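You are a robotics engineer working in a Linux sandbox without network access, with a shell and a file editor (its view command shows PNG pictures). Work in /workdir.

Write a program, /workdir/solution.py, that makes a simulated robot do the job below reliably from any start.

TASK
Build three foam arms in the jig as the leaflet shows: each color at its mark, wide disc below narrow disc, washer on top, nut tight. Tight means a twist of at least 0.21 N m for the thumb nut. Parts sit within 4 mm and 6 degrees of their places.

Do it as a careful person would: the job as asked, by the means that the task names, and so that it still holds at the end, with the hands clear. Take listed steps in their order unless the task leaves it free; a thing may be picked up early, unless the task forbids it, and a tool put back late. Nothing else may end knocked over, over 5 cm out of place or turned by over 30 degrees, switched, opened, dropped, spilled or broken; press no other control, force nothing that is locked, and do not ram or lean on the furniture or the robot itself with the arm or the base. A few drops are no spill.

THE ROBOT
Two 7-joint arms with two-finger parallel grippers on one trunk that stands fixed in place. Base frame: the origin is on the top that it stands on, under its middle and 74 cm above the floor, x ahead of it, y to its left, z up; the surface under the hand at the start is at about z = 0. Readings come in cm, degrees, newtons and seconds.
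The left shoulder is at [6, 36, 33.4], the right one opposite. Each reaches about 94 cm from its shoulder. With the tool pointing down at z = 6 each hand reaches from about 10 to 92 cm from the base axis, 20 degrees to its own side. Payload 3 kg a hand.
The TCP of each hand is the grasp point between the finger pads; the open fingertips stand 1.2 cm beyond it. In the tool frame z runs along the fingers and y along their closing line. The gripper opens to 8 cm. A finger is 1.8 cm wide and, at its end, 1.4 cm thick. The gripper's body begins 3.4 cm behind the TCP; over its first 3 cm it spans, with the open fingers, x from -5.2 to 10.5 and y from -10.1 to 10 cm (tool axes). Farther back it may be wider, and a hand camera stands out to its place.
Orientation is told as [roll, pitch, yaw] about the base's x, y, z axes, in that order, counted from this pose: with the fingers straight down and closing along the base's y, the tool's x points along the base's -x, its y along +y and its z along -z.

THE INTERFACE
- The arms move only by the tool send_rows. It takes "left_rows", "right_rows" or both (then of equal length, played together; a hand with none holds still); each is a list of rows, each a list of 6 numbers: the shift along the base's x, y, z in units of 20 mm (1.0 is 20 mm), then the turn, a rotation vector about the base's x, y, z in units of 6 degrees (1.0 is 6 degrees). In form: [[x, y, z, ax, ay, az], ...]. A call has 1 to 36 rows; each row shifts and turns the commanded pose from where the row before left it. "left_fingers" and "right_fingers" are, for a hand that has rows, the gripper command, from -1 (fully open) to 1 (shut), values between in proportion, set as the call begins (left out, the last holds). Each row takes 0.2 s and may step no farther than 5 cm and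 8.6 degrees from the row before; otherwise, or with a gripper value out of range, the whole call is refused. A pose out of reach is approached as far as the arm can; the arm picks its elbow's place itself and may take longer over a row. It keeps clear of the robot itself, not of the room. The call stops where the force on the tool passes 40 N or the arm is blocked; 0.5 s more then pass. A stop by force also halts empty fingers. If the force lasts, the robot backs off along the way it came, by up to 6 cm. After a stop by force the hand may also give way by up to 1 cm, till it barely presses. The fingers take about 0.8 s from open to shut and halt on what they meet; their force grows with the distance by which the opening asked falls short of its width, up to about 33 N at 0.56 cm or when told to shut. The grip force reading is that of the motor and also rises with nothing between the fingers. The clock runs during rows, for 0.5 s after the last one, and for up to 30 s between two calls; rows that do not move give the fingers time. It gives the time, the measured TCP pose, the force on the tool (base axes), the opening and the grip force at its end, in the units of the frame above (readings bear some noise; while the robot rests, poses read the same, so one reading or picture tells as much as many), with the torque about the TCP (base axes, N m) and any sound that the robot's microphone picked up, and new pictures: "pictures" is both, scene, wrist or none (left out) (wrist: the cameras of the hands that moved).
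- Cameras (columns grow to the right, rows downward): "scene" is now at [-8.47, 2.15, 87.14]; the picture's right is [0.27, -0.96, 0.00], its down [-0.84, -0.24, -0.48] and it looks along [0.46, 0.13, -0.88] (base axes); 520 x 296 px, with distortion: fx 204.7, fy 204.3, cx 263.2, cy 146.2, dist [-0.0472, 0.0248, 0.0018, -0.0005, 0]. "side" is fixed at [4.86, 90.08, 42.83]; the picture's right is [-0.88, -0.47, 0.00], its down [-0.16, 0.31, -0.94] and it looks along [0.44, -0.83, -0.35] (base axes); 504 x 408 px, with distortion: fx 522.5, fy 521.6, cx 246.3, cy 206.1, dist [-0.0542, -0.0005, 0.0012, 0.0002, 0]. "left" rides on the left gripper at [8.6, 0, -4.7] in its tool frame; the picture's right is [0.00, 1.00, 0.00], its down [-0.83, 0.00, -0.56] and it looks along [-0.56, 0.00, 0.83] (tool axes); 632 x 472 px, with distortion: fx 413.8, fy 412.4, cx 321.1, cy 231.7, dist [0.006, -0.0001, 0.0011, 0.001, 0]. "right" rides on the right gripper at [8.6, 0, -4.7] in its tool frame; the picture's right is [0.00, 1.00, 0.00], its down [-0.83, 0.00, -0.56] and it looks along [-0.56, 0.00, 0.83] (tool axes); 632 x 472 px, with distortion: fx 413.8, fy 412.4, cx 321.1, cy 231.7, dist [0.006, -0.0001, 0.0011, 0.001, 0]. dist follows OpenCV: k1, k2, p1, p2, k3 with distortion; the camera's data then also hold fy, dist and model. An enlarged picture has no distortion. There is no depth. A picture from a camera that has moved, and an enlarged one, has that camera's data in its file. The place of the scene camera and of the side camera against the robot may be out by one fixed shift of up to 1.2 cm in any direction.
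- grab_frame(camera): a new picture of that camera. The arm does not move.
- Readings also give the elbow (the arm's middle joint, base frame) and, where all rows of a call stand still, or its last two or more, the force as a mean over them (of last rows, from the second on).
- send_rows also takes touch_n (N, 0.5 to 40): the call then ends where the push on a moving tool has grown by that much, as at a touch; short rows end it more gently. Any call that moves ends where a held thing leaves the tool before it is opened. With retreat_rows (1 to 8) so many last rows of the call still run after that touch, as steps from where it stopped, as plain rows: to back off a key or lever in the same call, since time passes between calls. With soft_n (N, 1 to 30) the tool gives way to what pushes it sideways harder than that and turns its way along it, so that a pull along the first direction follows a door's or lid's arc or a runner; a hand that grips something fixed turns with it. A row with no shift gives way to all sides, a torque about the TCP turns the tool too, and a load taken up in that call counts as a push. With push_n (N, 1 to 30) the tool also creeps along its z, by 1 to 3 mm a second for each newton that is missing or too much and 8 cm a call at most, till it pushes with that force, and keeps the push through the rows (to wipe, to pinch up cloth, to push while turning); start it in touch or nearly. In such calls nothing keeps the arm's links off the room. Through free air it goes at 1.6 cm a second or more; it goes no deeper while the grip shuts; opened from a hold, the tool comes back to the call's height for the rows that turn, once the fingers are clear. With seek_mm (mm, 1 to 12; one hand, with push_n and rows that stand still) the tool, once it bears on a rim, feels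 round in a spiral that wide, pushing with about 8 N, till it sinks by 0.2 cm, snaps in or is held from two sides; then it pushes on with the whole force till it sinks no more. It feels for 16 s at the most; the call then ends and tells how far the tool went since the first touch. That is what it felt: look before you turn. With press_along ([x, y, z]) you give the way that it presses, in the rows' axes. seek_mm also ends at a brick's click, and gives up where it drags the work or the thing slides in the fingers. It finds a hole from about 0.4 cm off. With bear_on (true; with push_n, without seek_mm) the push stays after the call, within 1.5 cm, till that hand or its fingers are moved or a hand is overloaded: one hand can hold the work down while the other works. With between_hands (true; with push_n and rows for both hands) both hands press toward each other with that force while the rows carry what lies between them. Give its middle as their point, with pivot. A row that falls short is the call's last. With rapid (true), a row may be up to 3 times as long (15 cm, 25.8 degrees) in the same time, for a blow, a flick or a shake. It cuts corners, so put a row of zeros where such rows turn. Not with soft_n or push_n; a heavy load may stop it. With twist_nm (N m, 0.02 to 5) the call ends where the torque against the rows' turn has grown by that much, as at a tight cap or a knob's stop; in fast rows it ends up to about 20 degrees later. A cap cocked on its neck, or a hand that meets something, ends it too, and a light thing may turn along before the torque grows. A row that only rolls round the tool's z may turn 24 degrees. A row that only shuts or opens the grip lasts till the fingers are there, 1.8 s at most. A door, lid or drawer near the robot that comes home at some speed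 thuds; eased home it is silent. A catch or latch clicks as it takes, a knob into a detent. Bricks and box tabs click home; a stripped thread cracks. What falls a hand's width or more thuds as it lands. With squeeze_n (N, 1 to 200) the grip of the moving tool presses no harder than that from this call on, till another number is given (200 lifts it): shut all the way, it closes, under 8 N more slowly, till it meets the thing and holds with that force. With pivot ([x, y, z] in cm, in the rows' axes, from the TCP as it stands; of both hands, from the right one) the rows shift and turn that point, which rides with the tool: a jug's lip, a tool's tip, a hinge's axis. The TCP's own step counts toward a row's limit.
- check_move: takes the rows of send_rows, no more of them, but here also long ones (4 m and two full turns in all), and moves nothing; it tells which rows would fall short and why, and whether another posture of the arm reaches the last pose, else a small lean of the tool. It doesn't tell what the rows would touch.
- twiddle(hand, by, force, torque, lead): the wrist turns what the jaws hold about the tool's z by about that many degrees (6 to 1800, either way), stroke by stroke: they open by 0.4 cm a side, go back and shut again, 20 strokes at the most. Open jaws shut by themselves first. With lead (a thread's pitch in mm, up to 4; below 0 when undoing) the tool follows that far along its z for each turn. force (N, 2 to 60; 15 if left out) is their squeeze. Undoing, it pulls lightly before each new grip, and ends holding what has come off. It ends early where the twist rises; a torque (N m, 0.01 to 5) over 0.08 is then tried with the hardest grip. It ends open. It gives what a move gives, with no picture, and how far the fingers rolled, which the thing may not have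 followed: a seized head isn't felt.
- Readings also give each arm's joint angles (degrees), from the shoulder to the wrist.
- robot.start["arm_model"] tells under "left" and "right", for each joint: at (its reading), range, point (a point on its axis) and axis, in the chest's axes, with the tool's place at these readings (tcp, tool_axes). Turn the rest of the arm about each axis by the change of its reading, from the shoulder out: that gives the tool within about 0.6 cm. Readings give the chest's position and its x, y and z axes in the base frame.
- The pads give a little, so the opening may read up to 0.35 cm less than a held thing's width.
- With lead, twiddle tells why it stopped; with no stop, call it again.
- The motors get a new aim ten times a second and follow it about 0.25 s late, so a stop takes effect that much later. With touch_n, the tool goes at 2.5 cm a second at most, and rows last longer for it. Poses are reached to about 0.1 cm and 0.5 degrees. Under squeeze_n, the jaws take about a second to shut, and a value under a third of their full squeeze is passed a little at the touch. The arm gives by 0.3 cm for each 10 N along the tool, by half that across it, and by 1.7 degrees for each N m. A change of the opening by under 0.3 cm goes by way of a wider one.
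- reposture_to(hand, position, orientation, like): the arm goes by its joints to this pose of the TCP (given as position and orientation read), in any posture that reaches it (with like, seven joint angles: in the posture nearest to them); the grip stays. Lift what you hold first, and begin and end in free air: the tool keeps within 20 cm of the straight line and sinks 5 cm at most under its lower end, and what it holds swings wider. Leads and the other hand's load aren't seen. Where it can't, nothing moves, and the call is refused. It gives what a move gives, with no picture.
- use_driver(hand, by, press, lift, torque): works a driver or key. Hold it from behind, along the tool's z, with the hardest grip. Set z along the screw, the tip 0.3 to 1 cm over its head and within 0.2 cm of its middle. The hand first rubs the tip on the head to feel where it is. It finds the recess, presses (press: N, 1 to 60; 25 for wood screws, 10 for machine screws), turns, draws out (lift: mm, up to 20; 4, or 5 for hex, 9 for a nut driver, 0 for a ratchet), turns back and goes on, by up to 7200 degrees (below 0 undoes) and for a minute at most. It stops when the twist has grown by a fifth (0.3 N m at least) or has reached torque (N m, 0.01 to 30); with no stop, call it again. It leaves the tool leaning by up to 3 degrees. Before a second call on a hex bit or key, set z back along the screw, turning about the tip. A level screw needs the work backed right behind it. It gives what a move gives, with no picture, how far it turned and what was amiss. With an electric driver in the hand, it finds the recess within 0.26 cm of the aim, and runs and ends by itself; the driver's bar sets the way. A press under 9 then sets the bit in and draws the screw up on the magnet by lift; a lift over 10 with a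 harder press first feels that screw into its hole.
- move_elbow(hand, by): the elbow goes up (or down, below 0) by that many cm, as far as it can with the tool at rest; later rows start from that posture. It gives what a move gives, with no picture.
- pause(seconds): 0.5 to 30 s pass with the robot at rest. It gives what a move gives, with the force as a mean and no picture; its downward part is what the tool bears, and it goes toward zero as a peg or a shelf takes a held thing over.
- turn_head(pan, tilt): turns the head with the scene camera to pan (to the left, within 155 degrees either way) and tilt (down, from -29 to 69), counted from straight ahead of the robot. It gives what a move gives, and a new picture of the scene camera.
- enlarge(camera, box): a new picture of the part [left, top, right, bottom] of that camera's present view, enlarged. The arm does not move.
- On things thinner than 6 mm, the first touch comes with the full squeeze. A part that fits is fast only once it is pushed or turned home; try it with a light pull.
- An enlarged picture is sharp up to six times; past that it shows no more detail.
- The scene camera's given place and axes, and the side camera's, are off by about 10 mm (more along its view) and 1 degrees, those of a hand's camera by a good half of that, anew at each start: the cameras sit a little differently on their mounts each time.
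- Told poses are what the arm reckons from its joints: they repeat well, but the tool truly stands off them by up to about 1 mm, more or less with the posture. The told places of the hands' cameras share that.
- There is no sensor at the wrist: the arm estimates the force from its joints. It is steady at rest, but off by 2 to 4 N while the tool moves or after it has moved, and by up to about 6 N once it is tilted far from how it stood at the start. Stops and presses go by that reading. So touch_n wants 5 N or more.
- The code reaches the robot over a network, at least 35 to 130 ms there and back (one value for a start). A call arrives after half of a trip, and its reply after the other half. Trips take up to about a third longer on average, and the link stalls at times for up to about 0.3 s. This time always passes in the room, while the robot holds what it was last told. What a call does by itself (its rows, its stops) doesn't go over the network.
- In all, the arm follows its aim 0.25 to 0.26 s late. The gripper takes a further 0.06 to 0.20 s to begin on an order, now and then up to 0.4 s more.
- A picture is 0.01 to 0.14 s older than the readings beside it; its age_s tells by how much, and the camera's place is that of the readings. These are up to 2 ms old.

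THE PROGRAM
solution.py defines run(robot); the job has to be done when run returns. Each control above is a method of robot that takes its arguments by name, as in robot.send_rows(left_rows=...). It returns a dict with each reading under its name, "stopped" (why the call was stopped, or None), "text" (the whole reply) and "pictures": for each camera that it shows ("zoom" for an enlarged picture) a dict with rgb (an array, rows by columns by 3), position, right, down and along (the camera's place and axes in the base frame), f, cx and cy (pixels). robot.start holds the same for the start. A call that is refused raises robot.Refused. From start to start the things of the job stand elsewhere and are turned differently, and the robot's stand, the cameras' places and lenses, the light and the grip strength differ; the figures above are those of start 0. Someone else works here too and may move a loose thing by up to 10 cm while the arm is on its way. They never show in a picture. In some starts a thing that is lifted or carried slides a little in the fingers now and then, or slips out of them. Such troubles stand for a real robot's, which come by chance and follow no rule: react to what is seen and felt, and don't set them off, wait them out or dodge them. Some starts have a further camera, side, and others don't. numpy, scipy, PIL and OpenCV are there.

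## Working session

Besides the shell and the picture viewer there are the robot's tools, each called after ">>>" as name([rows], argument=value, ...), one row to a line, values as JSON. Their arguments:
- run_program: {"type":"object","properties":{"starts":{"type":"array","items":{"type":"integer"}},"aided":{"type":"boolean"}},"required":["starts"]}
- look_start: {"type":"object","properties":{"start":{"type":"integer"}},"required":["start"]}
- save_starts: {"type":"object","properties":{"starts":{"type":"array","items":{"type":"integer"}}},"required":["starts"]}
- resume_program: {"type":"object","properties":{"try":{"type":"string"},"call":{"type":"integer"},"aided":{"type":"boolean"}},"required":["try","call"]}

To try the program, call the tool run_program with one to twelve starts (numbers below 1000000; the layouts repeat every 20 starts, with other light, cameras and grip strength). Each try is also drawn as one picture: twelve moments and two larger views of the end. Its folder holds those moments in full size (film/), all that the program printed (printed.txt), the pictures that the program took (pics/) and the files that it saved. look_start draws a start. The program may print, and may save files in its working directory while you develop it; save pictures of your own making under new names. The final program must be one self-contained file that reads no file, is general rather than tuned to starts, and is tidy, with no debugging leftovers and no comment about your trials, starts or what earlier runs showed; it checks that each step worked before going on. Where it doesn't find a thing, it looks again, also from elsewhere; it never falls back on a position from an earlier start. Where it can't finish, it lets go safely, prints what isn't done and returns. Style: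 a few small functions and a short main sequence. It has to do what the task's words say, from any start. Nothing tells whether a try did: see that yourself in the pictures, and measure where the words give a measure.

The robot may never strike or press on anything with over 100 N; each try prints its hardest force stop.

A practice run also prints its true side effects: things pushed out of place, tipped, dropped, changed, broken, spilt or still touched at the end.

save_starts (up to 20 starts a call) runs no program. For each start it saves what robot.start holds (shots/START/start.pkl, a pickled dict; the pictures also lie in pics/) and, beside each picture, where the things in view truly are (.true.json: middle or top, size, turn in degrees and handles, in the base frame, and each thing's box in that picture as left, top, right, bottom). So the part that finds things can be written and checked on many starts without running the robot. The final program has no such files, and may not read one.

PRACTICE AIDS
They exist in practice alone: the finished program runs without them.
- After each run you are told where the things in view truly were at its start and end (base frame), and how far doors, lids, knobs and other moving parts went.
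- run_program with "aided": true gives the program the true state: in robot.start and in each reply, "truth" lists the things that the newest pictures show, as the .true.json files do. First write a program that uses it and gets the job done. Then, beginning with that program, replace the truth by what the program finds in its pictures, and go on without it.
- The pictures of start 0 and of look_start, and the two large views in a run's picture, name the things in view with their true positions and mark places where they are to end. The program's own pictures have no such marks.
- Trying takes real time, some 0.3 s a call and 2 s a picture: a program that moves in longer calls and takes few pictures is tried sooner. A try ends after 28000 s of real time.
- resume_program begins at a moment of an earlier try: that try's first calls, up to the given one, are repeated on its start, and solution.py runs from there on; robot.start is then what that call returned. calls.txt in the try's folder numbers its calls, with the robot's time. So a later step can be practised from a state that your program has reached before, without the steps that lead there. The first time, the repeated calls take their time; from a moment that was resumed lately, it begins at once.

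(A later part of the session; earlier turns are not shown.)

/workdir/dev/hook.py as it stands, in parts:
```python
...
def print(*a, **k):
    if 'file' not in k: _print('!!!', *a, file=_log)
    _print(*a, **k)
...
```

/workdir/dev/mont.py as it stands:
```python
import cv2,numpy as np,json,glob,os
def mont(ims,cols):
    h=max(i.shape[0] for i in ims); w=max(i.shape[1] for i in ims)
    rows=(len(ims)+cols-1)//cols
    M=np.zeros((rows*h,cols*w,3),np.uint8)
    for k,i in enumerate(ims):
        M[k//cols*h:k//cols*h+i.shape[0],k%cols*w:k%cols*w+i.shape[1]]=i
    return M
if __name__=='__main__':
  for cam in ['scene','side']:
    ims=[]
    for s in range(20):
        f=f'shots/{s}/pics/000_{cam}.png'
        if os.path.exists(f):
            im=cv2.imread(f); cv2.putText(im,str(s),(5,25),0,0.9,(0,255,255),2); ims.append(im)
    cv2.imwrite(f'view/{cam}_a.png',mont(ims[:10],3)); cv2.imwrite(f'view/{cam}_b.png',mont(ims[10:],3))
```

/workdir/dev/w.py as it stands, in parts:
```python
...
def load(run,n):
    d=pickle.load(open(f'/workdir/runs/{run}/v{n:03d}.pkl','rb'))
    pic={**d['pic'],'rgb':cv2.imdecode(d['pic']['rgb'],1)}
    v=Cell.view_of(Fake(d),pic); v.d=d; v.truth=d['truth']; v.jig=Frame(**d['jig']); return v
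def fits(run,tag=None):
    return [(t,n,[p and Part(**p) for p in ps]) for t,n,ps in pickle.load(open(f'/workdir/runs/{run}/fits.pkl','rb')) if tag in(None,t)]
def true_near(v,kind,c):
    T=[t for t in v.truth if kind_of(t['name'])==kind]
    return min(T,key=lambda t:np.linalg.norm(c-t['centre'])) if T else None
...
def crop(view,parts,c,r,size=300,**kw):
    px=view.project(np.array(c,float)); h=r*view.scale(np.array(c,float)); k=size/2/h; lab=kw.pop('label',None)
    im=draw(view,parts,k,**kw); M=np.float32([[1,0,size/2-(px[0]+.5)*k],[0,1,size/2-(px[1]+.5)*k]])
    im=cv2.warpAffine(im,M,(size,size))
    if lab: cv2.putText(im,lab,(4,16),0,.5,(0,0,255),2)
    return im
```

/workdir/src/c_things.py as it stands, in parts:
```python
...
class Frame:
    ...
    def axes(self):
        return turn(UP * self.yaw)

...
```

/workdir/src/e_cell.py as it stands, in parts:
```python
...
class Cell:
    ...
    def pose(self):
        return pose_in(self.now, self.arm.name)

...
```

>>> run_program(starts=[0,2,4,8,10,17], aided=true)

```text
start 0: the program ran to its end; ended at 424 s after 231 calls; force stops 0; side effects: none; picture: runs/016_start0/film.png
truly, at the start (base frame, cm): arm spindle middle [24.0, 35.0, 3.6], turned 89.0 degrees; wide green foam disc middle [27.2, -22.8, 2.5], turned 94.0 degrees; narrow green foam disc middle [44.0, -12.2, 2.5], turned 88.0 degrees; thick washer middle [55.0, 42.7, 0.4], turned -134.0 degrees; arm spindle middle [30.5, 35.0, 3.6], turned 89.0 degrees; wide blue foam disc middle [35.0, -9.5, 2.5], turned -90.0 degrees; narrow blue foam disc middle [49.1, -26.7, 1.9], turned -4.0 degrees; thick washer middle [46.9, 30.7, 1.6], turned 31.0 degrees; arm spindle middle [37.0, 35.0, 3.6], turned 89.0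 degrees; wide pink foam disc middle [34.0, -23.4, 2.5], turned 92.0 degrees; narrow pink foam disc middle [28.7, -8.6, 2.5], turned -164.0 degrees; thick washer middle [49.0, 25.7, 1.6], turned 178.0 degrees; thumb nut middle [26.2, 22.2, 1.9], turned -73.0 degrees; thumb nut middle [27.3, 4.2, 1.9], turned -32.0 degrees; thumb nut middle [22.4, -0.3, 1.9], turned -176.0 degrees; foam arm leaflet middle [63.0, 10.0, 13.3], turned -90.0 degrees
truly, at the end (base frame, cm): arm spindle middle [24.0, 35.0, 3.6], turned 90.0 degrees; wide green foam disc middle [27.2, -22.8, 2.5], turned 94.0 degrees; narrow green foam disc middle [44.0, -12.2, 2.5], turned 88.0 degrees; thick washer middle [55.0, 42.7, 0.4], turned -134.0 degrees; arm spindle middle [46.1, 14.6, 2.8], turned -169.0 degrees; wide blue foam disc middle [35.0, -9.5, 2.5], turned -90.0 degrees; narrow blue foam disc middle [49.1, -26.8, 1.9], turned -5.0 degrees; thick washer middle [46.9, 30.7, 1.6], turned 31.0 degrees; arm spindle middle [35.9, 19.0, 10.0], turned -90.0 degrees; wide pink foam disc middle [34.0, -23.4, 2.5], turned 92.0 degrees; narrow pink foam disc middle [28.7, -8.6, 2.5], turned -164.0 degrees; thick washer middle [49.0, 25.7, 1.6], turned 178.0 degrees; thumb nut middle [26.2, 22.2, 1.9], turned -73.0 degrees; thumb nut middle [27.3, 4.2, 1.9], turned -32.0 degrees; thumb nut middle [22.4, -0.3, 1.9], turned -176.0 degrees
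At 88 s: the spindle did not go home.
At 153 s: the spindle did not go home.
At 182 s: the spindle did not go home.
At 210 s: the spindle did not go home.
At 239 s: the spindle did not go home.
At 269 s: the spindle did not go home.
At 297 s: the spindle did not go home.
At 326 s: the spindle did not go home.
At 355 s: the spindle did not go home.
At 383 s: the spindle did not go home.
At 412 s: the spindle did not go home.
Not done: blue spindle, pink spindle, green wide disc, blue wide disc, pink wide disc, green narrow disc, blue narrow disc, pink narrow disc, green washer, blue washer, pink washer, green nut, blue nut, pink nut

start 2: the program ran to its end; ended at 999 s after 738 calls; force stops 0; side effects: none; picture: runs/016_start2/film.png
truly, at the start (base frame, cm): arm spindle middle [19.0, 25.0, 3.6], turned 89.0 degrees; wide green foam disc middle [23.0, -38.4, 1.3], turned 67.0 degrees; narrow green foam disc middle [43.4, -16.2, 2.5], turned 151.0 degrees; thick washer middle [41.9, 33.4, 1.6], turned -75.0 degrees; arm spindle middle [25.5, 25.0, 3.6], turned 89.0 degrees; wide blue foam disc middle [32.7, -21.8, 2.5], turned -172.0 degrees; narrow blue foam disc middle [42.5, -26.8, 2.5], turned -132.0 degrees; thick washer middle [38.0, 26.6, 1.6], turned 14.0 degrees; arm spindle middle [32.0, 25.0, 3.6], turned 89.0 degrees; wide pink foam disc middle [28.2, -30.9, 2.5], turned -4.0 degrees; narrow pink foam disc middle [23.0, -19.9, 2.5], turned -14.0 degrees; thick washer middle [42.1, 10.0, 1.6], turned 4.0 degrees; thumb nut middle [19.0, 7.5, 1.9], turned -90.0 degrees; thumb nut middle [16.8, 2.0, 1.9], turned 54.0 degrees; thumb nut middle [19.8, -12.3, 1.9], turned 21.0 degrees; foam arm leaflet middle [58.2, 2.3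, 13.3], turned -91.0 degrees
truly, at the end (base frame, cm): arm spindle middle [31.0, 0.0, 10.0], turned 88.0 degrees; wide green foam disc middle [31.0, 9.0, 12.1], turned 140.0 degrees; narrow green foam disc middle [30.9, 9.0, 14.6], turned 118.0 degrees; thick washer middle [31.0, 9.0, 16.3], turned -62.0 degrees; arm spindle middle [31.0, 9.0, 10.0], turned 89.0 degrees; wide blue foam disc middle [31.0, 0.0, 12.1], turned -173.0 degrees; narrow blue foam disc middle [31.0, 0.0, 14.6], turned 180.0 degrees; thick washer middle [31.0, 0.0, 16.3], turned -42.0 degrees; arm spindle middle [31.0, -9.0, 10.0], turned 90.0 degrees; wide pink foam disc middle [31.0, -9.0, 12.1], turned 12.0 degrees; narrow pink foam disc middle [31.0, -9.0, 14.6], turned -18.0 degrees; thick washer middle [31.1, -9.0, 16.3], turned -53.0 degrees; thumb nut middle [31.0, 9.0, 17.4], turned -87.0 degrees; thumb nut middle [31.0, -9.0, 17.4], turned 29.0 degrees; thumb nut middle [31.0, 0.0, 17.4], turned 38.0 degrees
Looking elsewhere: no arm can look there.
At 372 s: the narrow pink disc is no longer where it was.
At 629 s: the nut lay badly in the fingers.
At 811 s: the nut lay badly in the fingers.

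start 4: the program ran to its end; ended at 950 s after 745 calls; force stops 0; side effects: none; picture: runs/016_start4/film.png
truly, at the start (base frame, cm): arm spindle middle [19.0, 25.0, 3.6], turned 89.0 degrees; wide green foam disc middle [23.3, -38.0, 1.3], turned -113.0 degrees; narrow green foam disc middle [39.4, -11.3, 2.5], turned -45.0 degrees; thick washer middle [44.8, 31.4, 1.6], turned 155.0 degrees; arm spindle middle [25.5, 25.0, 3.6], turned 89.0 degrees; wide blue foam disc middle [31.5, -17.8, 2.5], turned -99.0 degrees; narrow blue foam disc middle [43.2, -27.2, 2.5], turned -63.0 degrees; thick washer middle [43.3, 22.7, 1.6], turned 150.0 degrees; arm spindle middle [32.0, 25.0, 3.6], turned 89.0 degrees; wide pink foam disc middle [34.9, -29.0, 2.5], turned -110.0 degrees; narrow pink foam disc middle [23.0, -19.7, 2.5], turned 146.0 degrees; thick washer middle [44.6, 15.2, 1.6], turned -69.0 degrees; thumb nut middle [19.0, 7.5, 1.9], turned -90.0 degrees; thumb nut middle [19.0, 0.0, 1.9], turned -90.0 degrees; thumb nut middle [17.9, -5.1, 1.9], turned -100.0 degrees; foam arm leaflet middle [58.0, 0.0, 13.3], turned -90.0 degrees
truly, at the end (base frame, cm): arm spindle middle [31.0, 0.0, 10.0], turned 89.0 degrees; wide green foam disc middle [31.0, 9.0, 12.1], turned -41.0 degrees; narrow green foam disc middle [31.0, 9.0, 14.6], turned -48.0 degrees; thick washer middle [31.0, 9.0, 16.3], turned 78.0 degrees; arm spindle middle [31.0, 9.0, 10.0], turned 90.0 degrees; wide blue foam disc middle [31.0, 0.0, 12.1], turned -102.0 degrees; narrow blue foam disc middle [31.0, 0.0, 14.6], turned -22.0 degrees; thick washer middle [31.0, 0.0, 16.3], turned 116.0 degrees; arm spindle middle [31.0, -9.0, 10.0], turned 90.0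 degrees; wide pink foam disc middle [31.0, -9.0, 12.1], turned -81.0 degrees; narrow pink foam disc middle [31.0, -9.0, 14.6], turned 146.0 degrees; thick washer middle [31.0, -9.0, 16.3], turned -118.0 degrees; thumb nut middle [31.0, 9.0, 17.4], turned -55.0 degrees; thumb nut middle [31.0, -9.0, 17.4], turned -145.0 degrees; thumb nut middle [31.0, 0.0, 17.4], turned 7.0 degrees
Looking elsewhere: no arm can look there.
At 340 s: the narrow blue disc slipped out of the fingers.
At 617 s: the nut lay badly in the fingers.
At 783 s: the nut lay badly in the fingers.

start 8: the program ran to its end; ended at 1104 s after 774 calls; force stops 0; side effects: none; picture: runs/016_start8/film.png
truly, at the start (base frame, cm): arm spindle middle [24.0, 30.0, 3.6], turned 89.0 degrees; wide green foam disc middle [26.8, -22.6, 2.5], turned -178.0 degrees; narrow green foam disc middle [45.0, -14.5, 2.5], turned -90.0 degrees; thick washer middle [55.1, 30.9, 0.4], turned -179.0 degrees; arm spindle middle [30.5, 30.0, 3.6], turned 89.0 degrees; wide blue foam disc middle [38.4, -17.4, 2.5], turned 86.0 degrees; narrow blue foam disc middle [51.6, -25.2, 2.5], turned 101.0 degrees; thick washer middle [49.8, 25.6, 1.6], turned -6.0 degrees; arm spindle middle [37.0, 30.0, 3.6], turned 89.0 degrees; wide pink foam disc middle [32.3, -32.6, 1.3], turned 141.0 degrees; narrow pink foam disc middle [26.3, -10.1, 2.5], turned -134.0 degrees; thick washer middle [43.9, 22.8, 1.6], turned 102.0 degrees; thumb nut middle [26.9, 10.3, 1.9], turned -13.0 degrees; thumb nut middle [22.1, 3.9, 1.9], turned 126.0 degrees; thumb nut middle [24.0, -2.5, 1.9], turned -90.0 degrees; foam arm leaflet middle [63.0, 5.0, 13.3], turned -90.0 degrees
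truly, at the end (base frame, cm): arm spindle middle [36.0, -4.0, 10.0], turned 89.0 degrees; wide green foam disc middle [36.0, 14.0, 12.1], turned -122.0 degrees; narrow green foam disc middle [36.0, 14.0, 14.6], turned -48.0 degrees; thick washer middle [36.0, -4.0, 16.3], turned 106.0 degrees; arm spindle middle [36.0, 5.0, 10.0], turned 90.0 degrees; wide blue foam disc middle [36.0, 5.0, 12.1], turned 130.0 degrees; narrow blue foam disc middle [36.0, 5.0, 14.6], turned 70.0 degrees; thick washer middle [36.0, 14.0, 16.3], turned -39.0 degrees; arm spindle middle [36.0, 14.0, 10.0], turned 89.0 degrees; wide pink foam disc middle [36.0, -4.0, 12.1], turned 156.0 degrees; narrow pink foam disc middle [36.0, -4.0, 14.6], turned -104.0 degrees; thick washer middle [36.0, 5.0, 16.3], turned 40.0 degrees; thumb nut middle [36.0, -4.0, 17.4], turned -142.0 degrees; thumb nut middle [36.0, 14.0, 17.4], turned -97.0 degrees; thumb nut middle [36.0, 5.0, 17.4], turned 151.0 degrees
At 239 s: the spindle did not go home.
At 252 s: the spindle lay badly in the fingers.
At 592 s: the washer did not go onto the spindle.
At 638 s: the nut did not go onto the spindle.
At 663 s: the nut did not go onto the spindle.
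At 687 s: the nut did not go onto the spindle.

start 10: the program ran to its end; ended at 602 s after 581 calls; force stops 0; side effects: none; picture: runs/016_start10/film.png
truly, at the start (base frame, cm): arm spindle middle [19.0, 25.0, 3.6], turned 89.0 degrees; wide green foam disc middle [22.5, -29.9, 2.5], turned 100.0 degrees; narrow green foam disc middle [40.7, -16.0, 2.5], turned -175.0 degrees; thick washer middle [38.3, 35.4, 1.4], turned 143.0 degrees; arm spindle middle [25.5, 25.0, 3.6], turned 89.0 degrees; wide blue foam disc middle [34.1, -20.0, 2.5], turned 4.0 degrees; narrow blue foam disc middle [46.2, -32.5, 2.5], turned -87.0 degrees; thick washer middle [38.8, 19.5, 1.6], turned 31.0 degrees; arm spindle middle [32.0, 25.0, 3.6], turned 89.0 degrees; wide pink foam disc middle [33.4, -33.8, 2.5], turned -72.0 degrees; narrow pink foam disc middle [20.7, -15.4, 2.5], turned -176.0 degrees; thick washer middle [38.1, 10.4, 1.6], turned -23.0 degrees; thumb nut middle [19.0, 7.5, 1.9], turned -90.0 degrees; thumb nut middle [21.5, 2.4, 1.9], turned -26.0 degrees; thumb nut middle [21.5, -8.4, 1.9], turned 147.0 degrees; foam arm leaflet middle [58.0, 0.0, 13.3], turned -90.0 degrees
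truly, at the end (base frame, cm): arm spindle middle [31.0, 0.0, 10.0], turned 90.0 degrees; wide green foam disc middle [22.5, -29.9, 2.5], turned 100.0 degrees; narrow green foam disc middle [40.7, -16.0, 2.5], turned -175.0 degrees; thick washer middle [38.3, 35.4, 1.4], turned 142.0 degrees; arm spindle middle [31.0, 9.0, 10.0], turned 89.0 degrees; wide blue foam disc middle [34.1, -20.0, 2.5], turned 4.0 degrees; narrow blue foam disc middle [46.2, -32.5, 2.5], turned -87.0 degrees; thick washer middle [38.8, 19.5, 1.6], turned 31.0 degrees; arm spindle middle [19.3, -6.8, 2.8], turned 11.0 degrees; wide pink foam disc middle [33.4, -33.8, 2.5], turned -72.0 degrees; narrow pink foam disc middle [19.6, -16.3, 2.5], turned -171.0 degrees; thick washer middle [38.1, 10.4, 1.6], turned -23.0 degrees; thumb nut middle [19.0, 7.5, 1.9], turned -90.0 degrees; thumb nut middle [21.5, 2.4, 1.9], turned -26.0 degrees; thumb nut middle [17.4, -9.4, 1.9], turned 144.0 degrees
Looking elsewhere: no arm can look there.
At 192 s: the spindle lay badly in the fingers.
At 342 s: the spindle did not go home.
At 370 s: the spindle did not go home.
At 405 s: the spindle was not seen in its place.
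At 417 s: there is no room to grasp a spindle.
At 450 s: the hand fell short of its aim (stopped in row 5 (right hand): the force on the tool changed by as much as was asked; the commanded pose now lies on the row's line, as far along as the tool got).
At 486 s: the hand fell short of its aim (stopped in row 5 (right hand): the force on the tool changed by as much as was asked; the commanded pose now lies on the row's line, as far along as the tool got).
At 522 s: the hand fell short of its aim (stopped in row 4 (right hand): the force on the tool changed by as much as was asked; the commanded pose now lies on the row's line, as far along as the tool got).
At 558 s: the hand fell short of its aim (stopped in row 4 (right hand): the force on the tool changed by as much as was asked; the commanded pose now lies on the row's line, as far along as the tool got).
At 576 s: there is no room to grasp a spindle.
At 594 s: there is no room to grasp a spindle.
Not done: pink spindle, green wide disc, blue wide disc, pink wide disc, green narrow disc, blue narrow disc, pink narrow disc, green washer, blue washer, pink washer, green nut, blue nut, pink nut

start 17: the program ran to its end; ended at 1284 s after 792 calls; force stops 0; side effects: none; picture: runs/016_start17/film.png
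truly, at the start (base frame, cm): arm spindle middle [24.0, 40.0, 3.6], turned 89.0 degrees; wide green foam disc middle [22.5, -21.2, 2.1], turned -165.0 degrees; narrow green foam disc middle [44.1, 1.1, 2.5], turned -156.0 degrees; thick washer middle [43.3, 44.0, 1.6], turned 20.0 degrees; arm spindle middle [30.5, 40.0, 3.6], turned 89.0 degrees; wide blue foam disc middle [35.0, -4.5, 2.5], turned -90.0 degrees; narrow blue foam disc middle [51.3, -13.3, 2.5], turned 19.0 degrees; thick washer middle [47.1, 36.7, 1.6], turned 26.0 degrees; arm spindle middle [37.0, 40.0, 3.6], turned 89.0 degrees; wide pink foam disc middle [33.6, -19.9, 2.5], turned -19.0 degrees; narrow pink foam disc middle [23.4, -7.3, 2.5], turned 110.0 degrees; thick washer middle [45.5, 31.8, 1.6], turned -90.0 degrees; thumb nut middle [22.1, 25.9, 1.9], turned 40.0 degrees; thumb nut middle [24.0, 15.0, 1.9], turned -90.0 degrees; thumb nut middle [24.0, 7.5, 1.9], turned -90.0 degrees; foam arm leaflet middle [63.0, 15.0, 13.3], turned -90.0 degrees
truly, at the end (base frame, cm): arm spindle middle [36.1, 6.0, 10.0], turned -180.0 degrees; wide green foam disc middle [36.0, 24.0, 12.1], turned 134.0 degrees; narrow green foam disc middle [36.0, 24.0, 14.6], turned -147.0 degrees; thick washer middle [36.1, 15.0, 16.3], turned 2.0 degrees; arm spindle middle [36.0, 24.0, 10.0], turned 88.0 degrees; wide blue foam disc middle [36.1, 15.0, 12.1], turned -93.0 degrees; narrow blue foam disc middle [36.1, 15.0, 14.6], turned 68.0 degrees; thick washer middle [36.1, 6.0, 16.3], turned -66.0 degrees; arm spindle middle [36.1, 15.0, 10.0], turned 178.0 degrees; wide pink foam disc middle [36.1, 6.0, 12.1], turned -6.0 degrees; narrow pink foam disc middle [36.0, 6.0, 14.6], turned 78.0 degrees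; thick washer middle [36.0, 24.0, 16.3], turned -63.0 degrees; thumb nut middle [36.1, 6.0, 17.4], turned 147.0 degrees; thumb nut middle [36.0, 24.0, 17.4], turned 156.0 degrees; thumb nut middle [36.1, 15.0, 17.4], turned 3.0 degrees
At 95 s: the spindle did not go home.
At 124 s: the spindle did not go home.
At 153 s: the spindle did not go home.
At 164 s: the spindle lay badly in the fingers.
At 344 s: the spindle did not go home.
At 372 s: the spindle did not go home.
At 401 s: the spindle did not go home.
At 430 s: the spindle did not go home.
At 458 s: the spindle did not go home.
At 487 s: the spindle did not go home.
At 517 s: the spindle did not go home.
At 553 s: the spindle was not seen in its place.
At 595 s: reposture_to was refused: it found no way there; nothing moved.
```

```bash
cd /workdir; awk '/===== green spindle/{f=1} f' runs/016_start0/log.txt | cut -c1-260 | sed 's/np.float64//g' | sed -n 12,62p
```

```text
  70.9 measure_held v52 spindle [38.57 33.98 23.62] tilt 89.3 sh 0.80 ERR [ 0.07 -0.02  0.02] truetilt 90 intool [ 0.66 -0.01  0.29] [ 0.98  0.   -0.18] cpu 0.0
  73.8    #77 repost l 0 {} [36.11, 19.38, 29.01] q [ -6 -12   1 156  66  94  34] F [0.6, 3.7, 0.2] Mz 0.02 w 2.05
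  73.8 measure_held v53 spindle [35.98 18.86 29.61] tilt 0.7 sh 0.81 ERR [0.08 0.06 0.11] truetilt 0 intool [ 0.69 -0.02  0.42] [ 0.98  0.   -0.2 ] cpu 0.0
  75.4    #79 send_r l 4 {} [36.2, 19.55, 14.3] q [ -5  15   2 151  68  84  14] F [-0.2, 4.2, 1.3] Mz 0.32 w 2.05
  75.4 measure_held v54 spindle [36.04 19.02 14.9 ] tilt 0.3 sh 0.87 ERR [0.04 0.02 0.1 ] truetilt 0 intool [0.7  0.   0.42] [ 0.98  0.   -0.2 ] cpu 0.0
  76.4    #81 send_r l 1 {} [36.19, 19.58, 12.1] q [ -5  19   2 150  69  82  11] F [-1.1, 4.4, 1.0] Mz 0.4 w 2.05
  77.2    #82 send_r l 1 {} [36.19, 19.56, 12.11] q [ -5  19   2 150  69  82  12] F [-0.8, 3.4, 1.3] Mz 0.34 w 2.05
  79.1    #83 send_r l 6 {'push_n': 14} [36.24, 19.56, 11.59] q [ -5  20   2 149  69  82  11] F [-1.0, 3.6, 8.8] Mz 0.33 w 2.05
  80.9    #84 send_r l 6 {'push_n': 14} [36.21, 19.52, 11.32] q [ -5  20   2 149  69  82  10] F [-1.0, 4.2, 9.2] Mz 0.35 w 2.05
  82.8    #85 send_r l 6 {'push_n': 14} [36.22, 19.54, 11.05] q [ -5  21   2 149  69  82  10] F [-2.4, 4.0, 8.5] Mz 0.41 w 2.05
  84.6    #86 send_r l 6 {'push_n': 14} [36.19, 19.54, 10.74] q [ -5  22   2 148  69  82  10] F [-2.0, 4.0, 9.3] Mz 0.38 w 2.05
  86.4    #87 send_r l 6 {'push_n': 14} [36.24, 19.54, 10.38] q [ -5  22   2 148  69  81  10] F [-2.4, 4.2, 8.5] Mz 0.45 w 2.05
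  88.2    #88 send_r l 6 {'push_n': 14} [36.23, 19.54, 9.99] q [ -5  23   2 148  69  81   9] F [-2.8, 4.6, 8.0] Mz 0.53 w 2.05
!!! At 88 s: the spindle did not go home.
  89.6    #89 send_r l 3 {} [36.2, 19.57, 23.87] q [ -6  -4   1 155  66  90  27] F [-1.3, 4.2, 0.3] Mz 0.21 w 2.05
  89.6 ===== green spindle call 89
  90.7    #90 repost l 0 {} [36.18, 19.6, 28.99] q [ -6 -13   0 156  66  93  34] F [-1.6, 4.4, 0.2] Mz 0.24 w 2.05
  90.7 measure_held v55 spindle [36.06 19.04 29.6 ] tilt 0.3 sh 0.82 ERR [0.06 0.04 0.1 ] truetilt 1 intool [ 0.71 -0.04  0.44] [ 0.98  0.   -0.19] cpu 0.0
  92.3    #92 send_r l 4 {} [36.15, 19.47, 14.2] q [ -5  15   2 151  69  83  14] F [-0.6, 2.3, 0.5] Mz 0.34 w 2.05
  92.3 measure_held v56 spindle [36.04 18.94 14.81] tilt 0.1 sh 0.80 ERR [0.04 0.04 0.11] truetilt 0 intool [ 0.7  -0.03  0.41] [ 0.98  0.   -0.19] cpu 0.0
  93.3    #94 send_r l 1 {} [36.27, 19.57, 12.16] q [ -5  19   2 149  68  82  12] F [0.4, 5.1, 1.7] Mz 0.38 w 2.05
  94.1    #95 send_r l 1 {} [36.14, 19.5, 12.19] q [ -5  19   2 150  68  82  11] F [-0.2, 4.9, 0.8] Mz 0.34 w 2.05
  96.0    #96 send_r l 6 {'push_n': 14} [36.19, 19.55, 11.29] q [ -5  21   2 149  69  82  10] F [0.8, 4.1, 3.7] Mz 0.24 w 2.05
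  97.8    #97 send_r l 6 {'push_n': 14} [36.16, 19.55, 10.6] q [ -5  22   2 148  69  82  10] F [-0.6, 3.0, 4.6] Mz 0.31 w 2.05
  99.7    #98 send_r l 6 {'push_n': 14} [36.16, 19.55, 9.92] q [ -5  24   2 148  69  81   9] F [-1.5, 3.6, 4.4] Mz 0.44 w 2.05
 101.5    #99 send_r l 6 {'push_n': 14} [36.16, 19.58, 9.51] q [ -5  24   2 147  69  81   8] F [-1.2, 4.2, 10.2] Mz 0.31 w 2.05
 103.3    #100 send_r l 6 {'push_n': 14} [36.16, 19.59, 9.51] q [ -5  24   2 147  69  81   8] F [-2.0, 4.0, 14.7] Mz 0.34 w 2.05
 105.2    #101 send_r l 1 {'squeeze_n': 200, 'left_fingers': 0.05} [36.15, 19.59, 9.51] q [ -5  24   2 147  69  81   8] F [-1.0, 4.0, 2.3] Mz 0.42 w 3.74
 106.2    #102 send_r l 2 {} [37.49, 24.27, 10.2] q [ -8  24  -2 145  62  84  10] F [0.6, 4.4, 0.5] Mz 0.33 w 3.74
 108.0    #103 send_r l 1 {'squeeze_n': 200, 'left_fingers': -1.0} [37.49, 24.28, 10.18] q [ -8  24  -2 145  62  84  10] F [0.7, 4.4, 0.8] Mz 0.3 w 8.0
 108.0 sight_stack v57 spindle [36.01 19.03 10.  ] tilt 0.0 sh 0.76 ERR [0.01 0.03 0.  ] truetilt 0 off [-0.04  0.02  0.  ] cpu 0.0
 109.4    #105 send_r l 3 {} [37.44, 24.26, 24.01] q [ -9  -1  -3 152  60  93  26] F [-1.5, 3.5, 1.2] Mz 0.23 w 8.0
 109.4 ===== blue spindle call 105
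 113.0    #106 repost l 0 {} [32.78, 34.65, 23.98] q [  5 -29   3 160  -6  72  98] F [0.5, 0.2, 0.7] Mz 0.0 w 8.0
 114.5    #107 send_r l 4 {'left_fingers': -1.0} [32.75, 34.63, 9.52] q [  2  -4   4 165 -11  42 103] F [0.7, 1.7, 1.2] Mz 0.13 w 8.0
 114.5 refit v58 spindle [30.53 34.96  3.63] tilt 89.7 sh 0.89 ERR [ 0.03 -0.04  0.03] truetilt 90 moved [-0.   -0.06  0.01] cpu 0.0
 116.1    #109 send_r l 1 {'left_fingers': 0.05} [32.08, 34.95, 7.69] q [  2  -1   3 166 -13  38 106] F [0.6, 1.0, 0.7] Mz 0.22 w 3.78
 116.1 refit v59 spindle [30.55 34.97  3.62] tilt 89.8 sh 0.86 ERR [ 0.05 -0.03  0.02] truetilt 90 moved [ 0.02  0.   -0.01] cpu 0.0
 118.5    #111 send_r l 5 {'touch_n': 12} [30.71, 35.63, 3.95] q [  1   7   2 167 -19  29 109] F [0.5, 2.5, 1.2] Mz 0.17 w 3.78
 119.7    #112 send_r l 1 {'squeeze_n': 200, 'left_fingers': 1.0} [30.72, 35.63, 3.96] q [  1   7   2 167 -19  29 109] F [0.8, 2.3, 1.1] Mz 0.18 w 2.06
 120.8    #113 send_r l 2 {} [30.71, 35.64, 5.93] q [  1   2   2 168 -16  33 106] F [-0.4, 1.2, 0.5] Mz -0.04 w 2.06
 121.8    #114 send_r l 2 {} [32.81, 34.6, 11.51] q [  3  -8   4 165  -9  46 102] F [-0.1, 1.5, 0.2] Mz 0.09 w 2.06
 123.2    #115 send_r l 3 {} [32.83, 34.57, 24.07] q [  5 -29   3 160  -6  72  98] F [0.1, -0.5, -1.2] Mz 0.04 w 2.06
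 123.2 measure_held v60 spindle [32.72 33.91 23.71] tilt 89.6 sh 0.85 ERR [ 0.02 -0.09  0.01] truetilt 90 intool [ 0.71 -0.02  0.26] [ 0.98 -0.   -0.17] cpu 0.0
 127.4    #117 repost l 0 {} [36.04, 9.61, 28.98] q [ 25  22  41 117 -47 124 -21] F [0.3, 1.6, 1.6] Mz 0.44 w 2.06
 127.4 measure_held v61 spindle [36.08 10.03 29.69] tilt 0.3 sh 0.89 ERR [-0.02  0.03  0.09] truetilt 0 intool [ 0.78 -0.04  0.29] [ 0.98 -0.   -0.18] cpu 0.0
 129.0    #119 send_r l 4 {} [35.98, 9.59, 14.19] q [ 30  40  35 115 -51 116  -8] F [-1.0, 0.7, 2.3] Mz 0.17 w 2.06
 129.0 measure_held v62 spindle [36.03  9.99 14.93] tilt 0.1 sh 0.86 ERR [ 0.03 -0.01  0.13] truetilt 1 intool [ 0.79 -0.03  0.26] [ 0.99 -0.   -0.17] cpu 0.0
 130.1    #121 send_r l 1 {} [35.99, 9.65, 11.93] q [ 29  43  35 114 -52 115  -6] F [-0.8, 0.1, 1.4] Mz 0.4 w 2.06
 130.9    #122 send_r l 1 {} [36.0, 9.56, 12.01] q [ 29  44  35 114 -51 116  -6] F [-1.2, 0.1, 1.8] Mz 0.32 w 2.06
 132.7    #123 send_r l 6 {'push_n': 14} [35.99, 9.63, 11.63] q [ 29  44  34 113 -51 116  -6] F [-2.6, 3.6, 12.0] Mz 0.41 w 2.06
```

```bash
cd /workdir && cat > dev/lg.sh <<'E'
#!/bin/bash
# lg.sh run t0 t1 [grep-v pattern]: compact log between two clock times
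awk -v a=$2 -v b=$3 '{t=($1=="!!!")?$3:$1} t+0>=a && t+0<=b' /workdir/runs/$1/log.txt | sed -e "s/np.float64//g; s/'squeeze_n': 200, //; s/'//g; s/send_r/r/; s/ cpu [0-9.]*//; s/  */ /g; s/left_fingers/f/; s/right_fingers/f/; s/the commanded pose.*//; s/measure_held/held/; s/truetilt/tt/; s/ {}//" | grep -vE "${4:-zzzz}" | if [ -z "$Q" ]; then sed -E 's/ q \[[^]]*\]//'; else cat; fi | cut -c1-${W:-175}
E
chmod +x dev/lg.sh; dev/lg.sh 016_start0 132 184; echo; dev/lg.sh 016_start17 78 96
```

```text
 132.7 #123 r l 6 {push_n: 14} [35.99, 9.63, 11.63] F [-2.6, 3.6, 12.0] Mz 0.41 w 2.06
 134.6 #124 r l 6 {push_n: 14} [35.98, 9.63, 11.61] F [-2.9, 3.8, 12.2] Mz 0.33 w 2.06
 151.4 #125 r l 3 {push_n: 12, seek_mm: 5} [36.17, 10.08, 11.52] F [-9.5, 2.5, 12.2] Mz 0.17 w 2.06 the left tool went since the first touch: [0.19, 0.45, -0.1]
 153.2 #126 r l 6 {push_n: 14} [36.19, 10.04, 11.5] F [-9.1, 4.0, 15.2] Mz 0.21 w 2.06
!!! At 153 s: the spindle did not go home.
 154.6 #127 r l 3 [36.34, 10.1, 23.82] F [-1.2, 2.2, 0.2] Mz 0.13 w 2.06
 154.6 ===== blue spindle call 127
 155.7 #128 repost l 0 [36.02, 9.58, 29.03] F [0.7, 1.8, 0.5] Mz 0.23 w 2.06
 155.7 held v63 spindle [36.06 10.04 29.85] tilt 0.7 sh 0.77 ERR [-0.04 0.04 0.05] tt 3 intool [ 0.89 -0.05 0.31] [ 0.98 -0. -0.19]
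 157.8 #130 r l 4 [35.97, 9.57, 14.01] F [-2.1, 0.7, 2.4] Mz 0.16 w 2.06
 157.8 held v64 spindle [36.08 10.18 14.82] tilt 0.6 sh 0.77 ERR [-0.02 0.08 0.02] tt 4 intool [ 0.91 -0.01 0.45] [ 0.98 0. -0.18]
 159.2 #132 r l 1 [35.95, 9.36, 11.9] F [-0.4, 1.7, 1.9] Mz 0.35 w 2.06
 160.0 #133 r l 1 [36.05, 9.4, 11.9] F [-0.4, 1.1, 2.2] Mz 0.31 w 2.06
 161.8 #134 r l 6 {push_n: 14} [36.01, 9.48, 11.63] F [-1.5, 2.1, 12.4] Mz 0.41 w 2.06
 163.7 #135 r l 6 {push_n: 14} [36.04, 9.47, 11.63] F [-1.9, 2.0, 15.5] Mz 0.45 w 2.06
 180.5 #136 r l 3 {push_n: 12, seek_mm: 5} [35.64, 9.79, 11.45] F [6.9, -1.2, 7.9] Mz 0.25 w 2.05 the left tool went since the first touch: [-0.4, 0.34, -0.17]
 182.3 #137 r l 6 {push_n: 14} [35.63, 9.79, 11.41] F [7.9, -0.3, 14.1] Mz 0.3 w 2.06
!!! At 182 s: the spindle did not go home.
 183.6 #138 r l 3 [35.34, 9.95, 23.65] F [-1.0, 1.0, 0.8] Mz 0.34 w 2.06
 183.6 ===== blue spindle call 138

 93.4 #87 r l 3 {push_n: 12, seek_mm: 5} [35.62, 23.98, 11.48] F [-1.1, 0.5, 6.3] Mz -0.13 w 2.05 the left tool went since the first touch: [-0.44, -0.32, -0.13]
 95.2 #88 r l 6 {push_n: 14} [35.63, 23.95, 11.47] F [-0.1, 0.7, 14.8] Mz -0.1 w 2.07
!!! At 95 s: the spindle did not go home.
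```

```bash
cd /workdir && dev/lg.sh 016_start17 64 77; for s in 0 2 4 8 10 17; do echo "== $s"; grep -E "push_n': 1[24]|=====.*spindle|measure_held.*spindle \[.* 1[45]\.[0-9]+ *\]" runs/016_start$s/log.txt | python3 -c "
import sys,re
out=''
for l in sys.stdin:
    if '=====' in l: out+='\n'+l.split()[2]
    elif 'measure_held' in l:
        m=re.search(r'measure_held (v\d+).*tilt (\S+) sh (\S+) ERR \[(.*?)\] truetilt (\d+)',l); out+=' %s tilt %s sh %s err[%s] tt %s :'%m.groups()
    else:
        m=re.search(r'send_r (.) .*?\} \[(.*?)\].* F \[(.*?)\]',l); out+=' %s%s(%.0f)'%('S' if 'seek' in l else '',m[2].split()[-1],float(m[3].split()[-1]))
print('\n'.join(out.split('\n')[1:9]))
"; done
```

```text
 64.3 #75 r l 2 [37.13, 40.59, 5.99] F [0.8, -0.7, -1.1] Mz -0.05 w 2.07
 65.3 #76 r l 2 [38.64, 39.55, 11.71] F [3.4, -1.5, -1.6] Mz -0.13 w 2.07
 66.5 #77 r l 3 [38.64, 39.52, 23.98] F [2.4, -1.0, -1.1] Mz 0.01 w 2.07
 66.5 held v55 spindle [38.59 38.84 23.67] tilt 88.7 sh 0.91 ERR [-0.01 -0.16 0.07] tt 90 intool [ 0.72 -0.03 0.2 ] [ 0.98 -0.01 -0.19]
 69.4 #79 repost l 0 [35.98, 24.26, 28.97] F [-2.1, 0.5, -4.1] Mz 0.01 w 2.07
 69.4 held v56 spindle [35.92 23.94 29.69] tilt 0.2 sh 0.95 ERR [0.02 0.04 0.09] tt 1 intool [0.77 0.02 0.19] [ 0.98 -0.01 -0.19]
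 71.0 #81 r l 4 [36.03, 24.3, 14.22] F [0.3, -0.8, -3.4] Mz -0.29 w 2.07
 71.0 held v57 spindle [35.94 23.92 14.97] tilt 0.4 sh 0.92 ERR [0.04 0.02 0.17] tt 2 intool [0.81 0.04 0.24] [ 0.98 -0.01 -0.18]
 72.0 #83 r l 1 [35.99, 24.23, 11.9] F [0.5, 0.1, -1.9] Mz -0.2 w 2.07
 72.9 #84 r l 1 [36.04, 24.33, 12.0] F [0.9, 0.2, -2.6] Mz -0.22 w 2.07
 74.7 #85 r l 6 {push_n: 14} [36.07, 24.3, 11.61] F [-3.9, 0.9, 14.3] Mz -0.17 w 2.07
 76.5 #86 r l 6 {push_n: 14} [36.08, 24.3, 11.61] F [-3.8, 0.5, 13.8] Mz -0.16 w 2.07
== 0
green v54 tilt 0.3 sh 0.87 err[0.04 0.02 0.1 ] tt 0 : 11.59(9) 11.32(9) 11.05(8) 10.74(9) 10.38(8) 9.99(8)
green v56 tilt 0.1 sh 0.80 err[0.04 0.04 0.11] tt 0 : 11.29(4) 10.6(5) 9.92(4) 9.51(10) 9.51(15)
blue v62 tilt 0.1 sh 0.86 err[ 0.03 -0.01  0.13] tt 1 : 11.63(12) 11.61(12) S11.52(12) 11.5(15)
blue v64 tilt 0.6 sh 0.77 err[-0.02  0.08  0.02] tt 4 : 11.63(12) 11.63(16) S11.45(8) 11.41(14)
blue v66 tilt 1.0 sh 0.88 err[-0.01  0.09  0.06] tt 1 : 11.38(14) 11.38(14) S11.41(9) 11.4(13)
blue v68 tilt 6.9 sh 0.83 err[-0.01  0.08 -0.01] tt 4 : 11.45(14) 11.45(14) S11.23(10) 11.22(13)
blue v70 tilt 0.1 sh 0.81 err[ 0.    0.11 -0.11] tt 4 : 11.42(13) 11.41(12) S11.24(8) 11.23(15)
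blue v72 tilt 0.4 sh 0.78 err[ 0.03  0.16 -0.08] tt 4 : 11.39(13) 11.39(13) S11.26(10) 11.25(13)
== 2
green v191 tilt 0.3 sh 0.95 err[0.2  0.07 0.1 ] tt 0 : 10.91(1) 9.52(1) 9.39(12)
blue v197 tilt 0.1 sh 0.90 err[ 0.13 -0.03  0.04] tt 1 : 11.08(3) 10.16(3) 9.41(9)
pink v203 tilt 0.2 sh 0.80 err[0.13 0.   0.08] tt 0 : 11.02(3) 10.26(4) 9.65(4) 9.28(16)
== 4
green v188 tilt 0.1 sh 0.95 err[ 0.07 -0.01  0.16] tt 2 : 9.43(9) 9.42(14)
blue v194 tilt 0.2 sh 0.86 err[-0.04 -0.13  0.31] tt 1 : 9.55(1) 9.54(11)
pink v200 tilt 0.9 sh 0.93 err[-0.    0.02  0.14] tt 2 : 11.73(14) 11.73(13) S9.34(-1)
== 8
green v186 tilt 0.8 sh 0.57 err[-0.07 -0.39 -0.01] tt 1 : 11.86(14) 11.86(14) S9.49(6)
blue v192 tilt 0.3 sh 0.85 err[0.01 0.07 0.23] tt 0 : 11.6(16) 11.6(13) S11.53(15) 11.53(15)
blue
blue v235 tilt 0.1 sh 0.82 err[-0.03 -0.07  0.14] tt 1 : 10.89(2) 9.86(2) 9.5(12)
pink v241 tilt 0.4 sh 0.87 err[-0.04  0.02  0.18] tt 1 : 11.07(3) 10.32(3) 9.47(6) 9.38(12)
== 10
green
green v244 tilt 0.3 sh 0.90 err[0.08 0.11 0.19] tt 2 : 11.8(13) 11.8(13) S9.39(4) 9.38(15)
blue v250 tilt 0.2 sh 0.91 err[0.03 0.13 0.25] tt 2 : 11.24(4) 10.29(2) 9.43(8) 9.42(11)
pink v256 tilt 1.2 sh 0.89 err[0.03 0.12 0.21] tt 2 : 11.72(13) 11.72(14) S10.16(-0) 9.91(12) 9.83(13)
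pink v258 tilt 0.4 sh 0.87 err[0.06 0.14 0.2 ] tt 5 : 11.69(12) 11.68(15) S11.63(11) 11.62(14)
pink v260 tilt 1.1 sh 0.83 err[0.07 0.14 0.09] tt 8 : 11.64(10) 11.64(12) S9.19(3)
pink
pink
== 17
green v57 tilt 0.4 sh 0.92 err[0.04 0.02 0.17] tt 2 : 11.61(14) 11.61(14) S11.48(6) 11.47(15)
green v59 tilt 0.5 sh 0.89 err[-0.04 -0.07 -0.04] tt 3 : 11.43(12) 11.43(16) S11.25(5) 11.24(13)
green v62 tilt 0.8 sh 0.92 err[-0.03  0.03  0.13] tt 4 : 11.19(14) 11.19(13) S11.01(2) 10.99(15)
green
green v106 tilt 0.5 sh 0.86 err[-0.05  0.01  0.09] tt 2 : 11.91(14) 11.91(14) S9.52(4) 9.5(12)
blue v112 tilt 0.2 sh 0.91 err[ 0.01 -0.1   0.13] tt 1 : 11.63(13) 11.63(13) S9.97(-2) 9.66(11) 9.52(12) 9.44(14)
pink v118 tilt 0.8 sh 0.83 err[0.02 0.03 0.18] tt 1 : 11.52(12) 11.52(15) S11.38(9) 11.37(14)
pink v120 tilt 0.3 sh 0.84 err[0.01 0.02 0.13] tt 0 : 11.28(11) 11.27(14) S11.15(10) 11.13(14)
```

```bash
cd /workdir && cat > dev/n4.py <<'E'
import sys,re; sys.path.insert(0,'/workdir/dev')
from w import *
ims=[]
for run,n in (('016_start0',54),('016_start0',62),('016_start0',70),('016_start17',57),('016_start17',118),('016_start8',192),('016_start8',186),('016_start2',191)):
    v=load(run,n); p=[ps[0] for t,k,ps in fits(run,'held') if k==n][0]
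    t=true_near(v,'spindle',p.centre)
    yaw=np.degrees(np.arctan2(p.axes[1,0],p.axes[0,0]))
    print(run,n,'est yaw %.1f'%((yaw+45)%90-45),'jig yaw %.1f'%v.jig.yaw,{k:t[k] for k in t if k not in('box','name','size')})
    ims.append(crop(v,[p],p.centre-7.5*p.axis,3.2,380,label=f'{run} {n}'))
cv2.imwrite('/workdir/m.png',mont(ims,4))
for run in ('016_start0','016_start17','016_start8','016_start2','016_start4','016_start10'):
    print(run,[ (n,round((np.degrees(np.arctan2(ps[0].axes[2,0],ps[0].axes[2,1]))+45)%90-45,1)) for t,n,ps in fits(run) if t in('identify','refit') and ps[0] and ps[0].kind=='spindle'][:12])
E
OMP_NUM_THREADS=1 python3 -u dev/n4.py
```

```text
016_start0 54 est yaw -0.3 jig yaw 0.0 {'centre': [36.0, 19.0, 14.8], 'yaw': -87.0, 'tilt': 0, 'foot_top_z': [6.8, 22.8]}
016_start0 62 est yaw -0.4 jig yaw 0.0 {'centre': [36.0, 10.0, 14.8], 'yaw': 100.0, 'tilt': 1, 'foot_top_z': [6.8, 22.9]}
016_start0 70 est yaw -0.2 jig yaw 0.0 {'centre': [36.0, 9.9, 15.0], 'yaw': 106.0, 'tilt': 4, 'foot_top_z': [6.8, 23.1]}
016_start17 57 est yaw 0.1 jig yaw -0.1 {'centre': [35.9, 23.9, 14.8], 'yaw': -81.0, 'tilt': 2, 'foot_top_z': [6.7, 22.9]}
016_start17 118 est yaw -0.2 jig yaw 0.0 {'centre': [36.0, 6.1, 14.6], 'yaw': 109.0, 'tilt': 1, 'foot_top_z': [6.6, 22.7]}
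016_start8 192 est yaw 0.5 jig yaw 0.2 {'centre': [36.0, 5.0, 14.7], 'yaw': 98.0, 'tilt': 0, 'foot_top_z': [6.7, 22.8]}
016_start8 186 est yaw 0.1 jig yaw 0.2 {'centre': [36.1, 14.4, 14.9], 'yaw': 89.0, 'tilt': 1, 'foot_top_z': [6.8, 22.9]}
016_start2 191 est yaw 0.1 jig yaw -0.0 {'centre': [30.9, 9.0, 14.7], 'yaw': 89.0, 'tilt': 0, 'foot_top_z': [6.7, 22.8]}
016_start0 [(10, np.float64(1.8)), (11, np.float64(-10.3)), (14, np.float64(2.6)), (50, np.float64(1.4)), (51, np.float64(1.2)), (58, np.float64(-10.3)), (59, np.float64(-10.2))]
016_start17 [(10, np.float64(-8.0)), (11, np.float64(0.1)), (12, np.float64(3.8)), (53, np.float64(-8.0)), (54, np.float64(-8.1)), (71, np.float64(-30.0)), (90, np.float64(-37.4)), (91, np.float64(-4.1)), (92, np.float64(-21.6)), (102, np.float64(-4.4)), (103, np.float64(-4.5)), (108, np.float64(-37.5))]
016_start8 [(10, np.float64(7.1)), (11, np.float64(3.0)), (34, np.float64(-0.0)), (77, np.float64(-15.0)), (90, np.float64(7.4)), (91, np.float64(1.1)), (150, np.float64(1.8)), (151, np.float64(2.9)), (166, np.float64(-8.2)), (168, np.float64(3.1)), (182, np.float64(1.8)), (183, np.float64(1.5))]
016_start2 [(10, np.float64(0.9)), (11, np.float64(-9.7)), (36, np.float64(-15.0)), (81, np.float64(-0.0)), (96, np.float64(6.8)), (97, np.float64(2.6)), (158, np.float64(3.8)), (159, np.float64(3.5)), (176, np.float64(0.8)), (177, np.float64(2.5)), (187, np.float64(0.6)), (188, np.float64(0.6))]
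016_start4 [(10, np.float64(5.3)), (13, np.float64(2.7)), (36, np.float64(-0.0)), (81, np.float64(-15.0)), (96, np.float64(5.6)), (98, np.float64(4.7)), (157, np.float64(2.0)), (158, np.float64(4.4)), (171, np.float64(-0.1)), (172, np.float64(5.8)), (173, np.float64(1.5)), (184, np.float64(-0.2))]
016_start10 [(10, np.float64(6.3)), (11, np.float64(2.6)), (34, np.float64(-15.0)), (81, np.float64(-30.0)), (96, np.float64(2.0)), (97, np.float64(5.0)), (152, np.float64(4.7)), (153, np.float64(3.7)), (170, np.float64(0.1)), (171, np.float64(6.3)), (189, np.float64(6.0)), (190, np.float64(4.4))]
```

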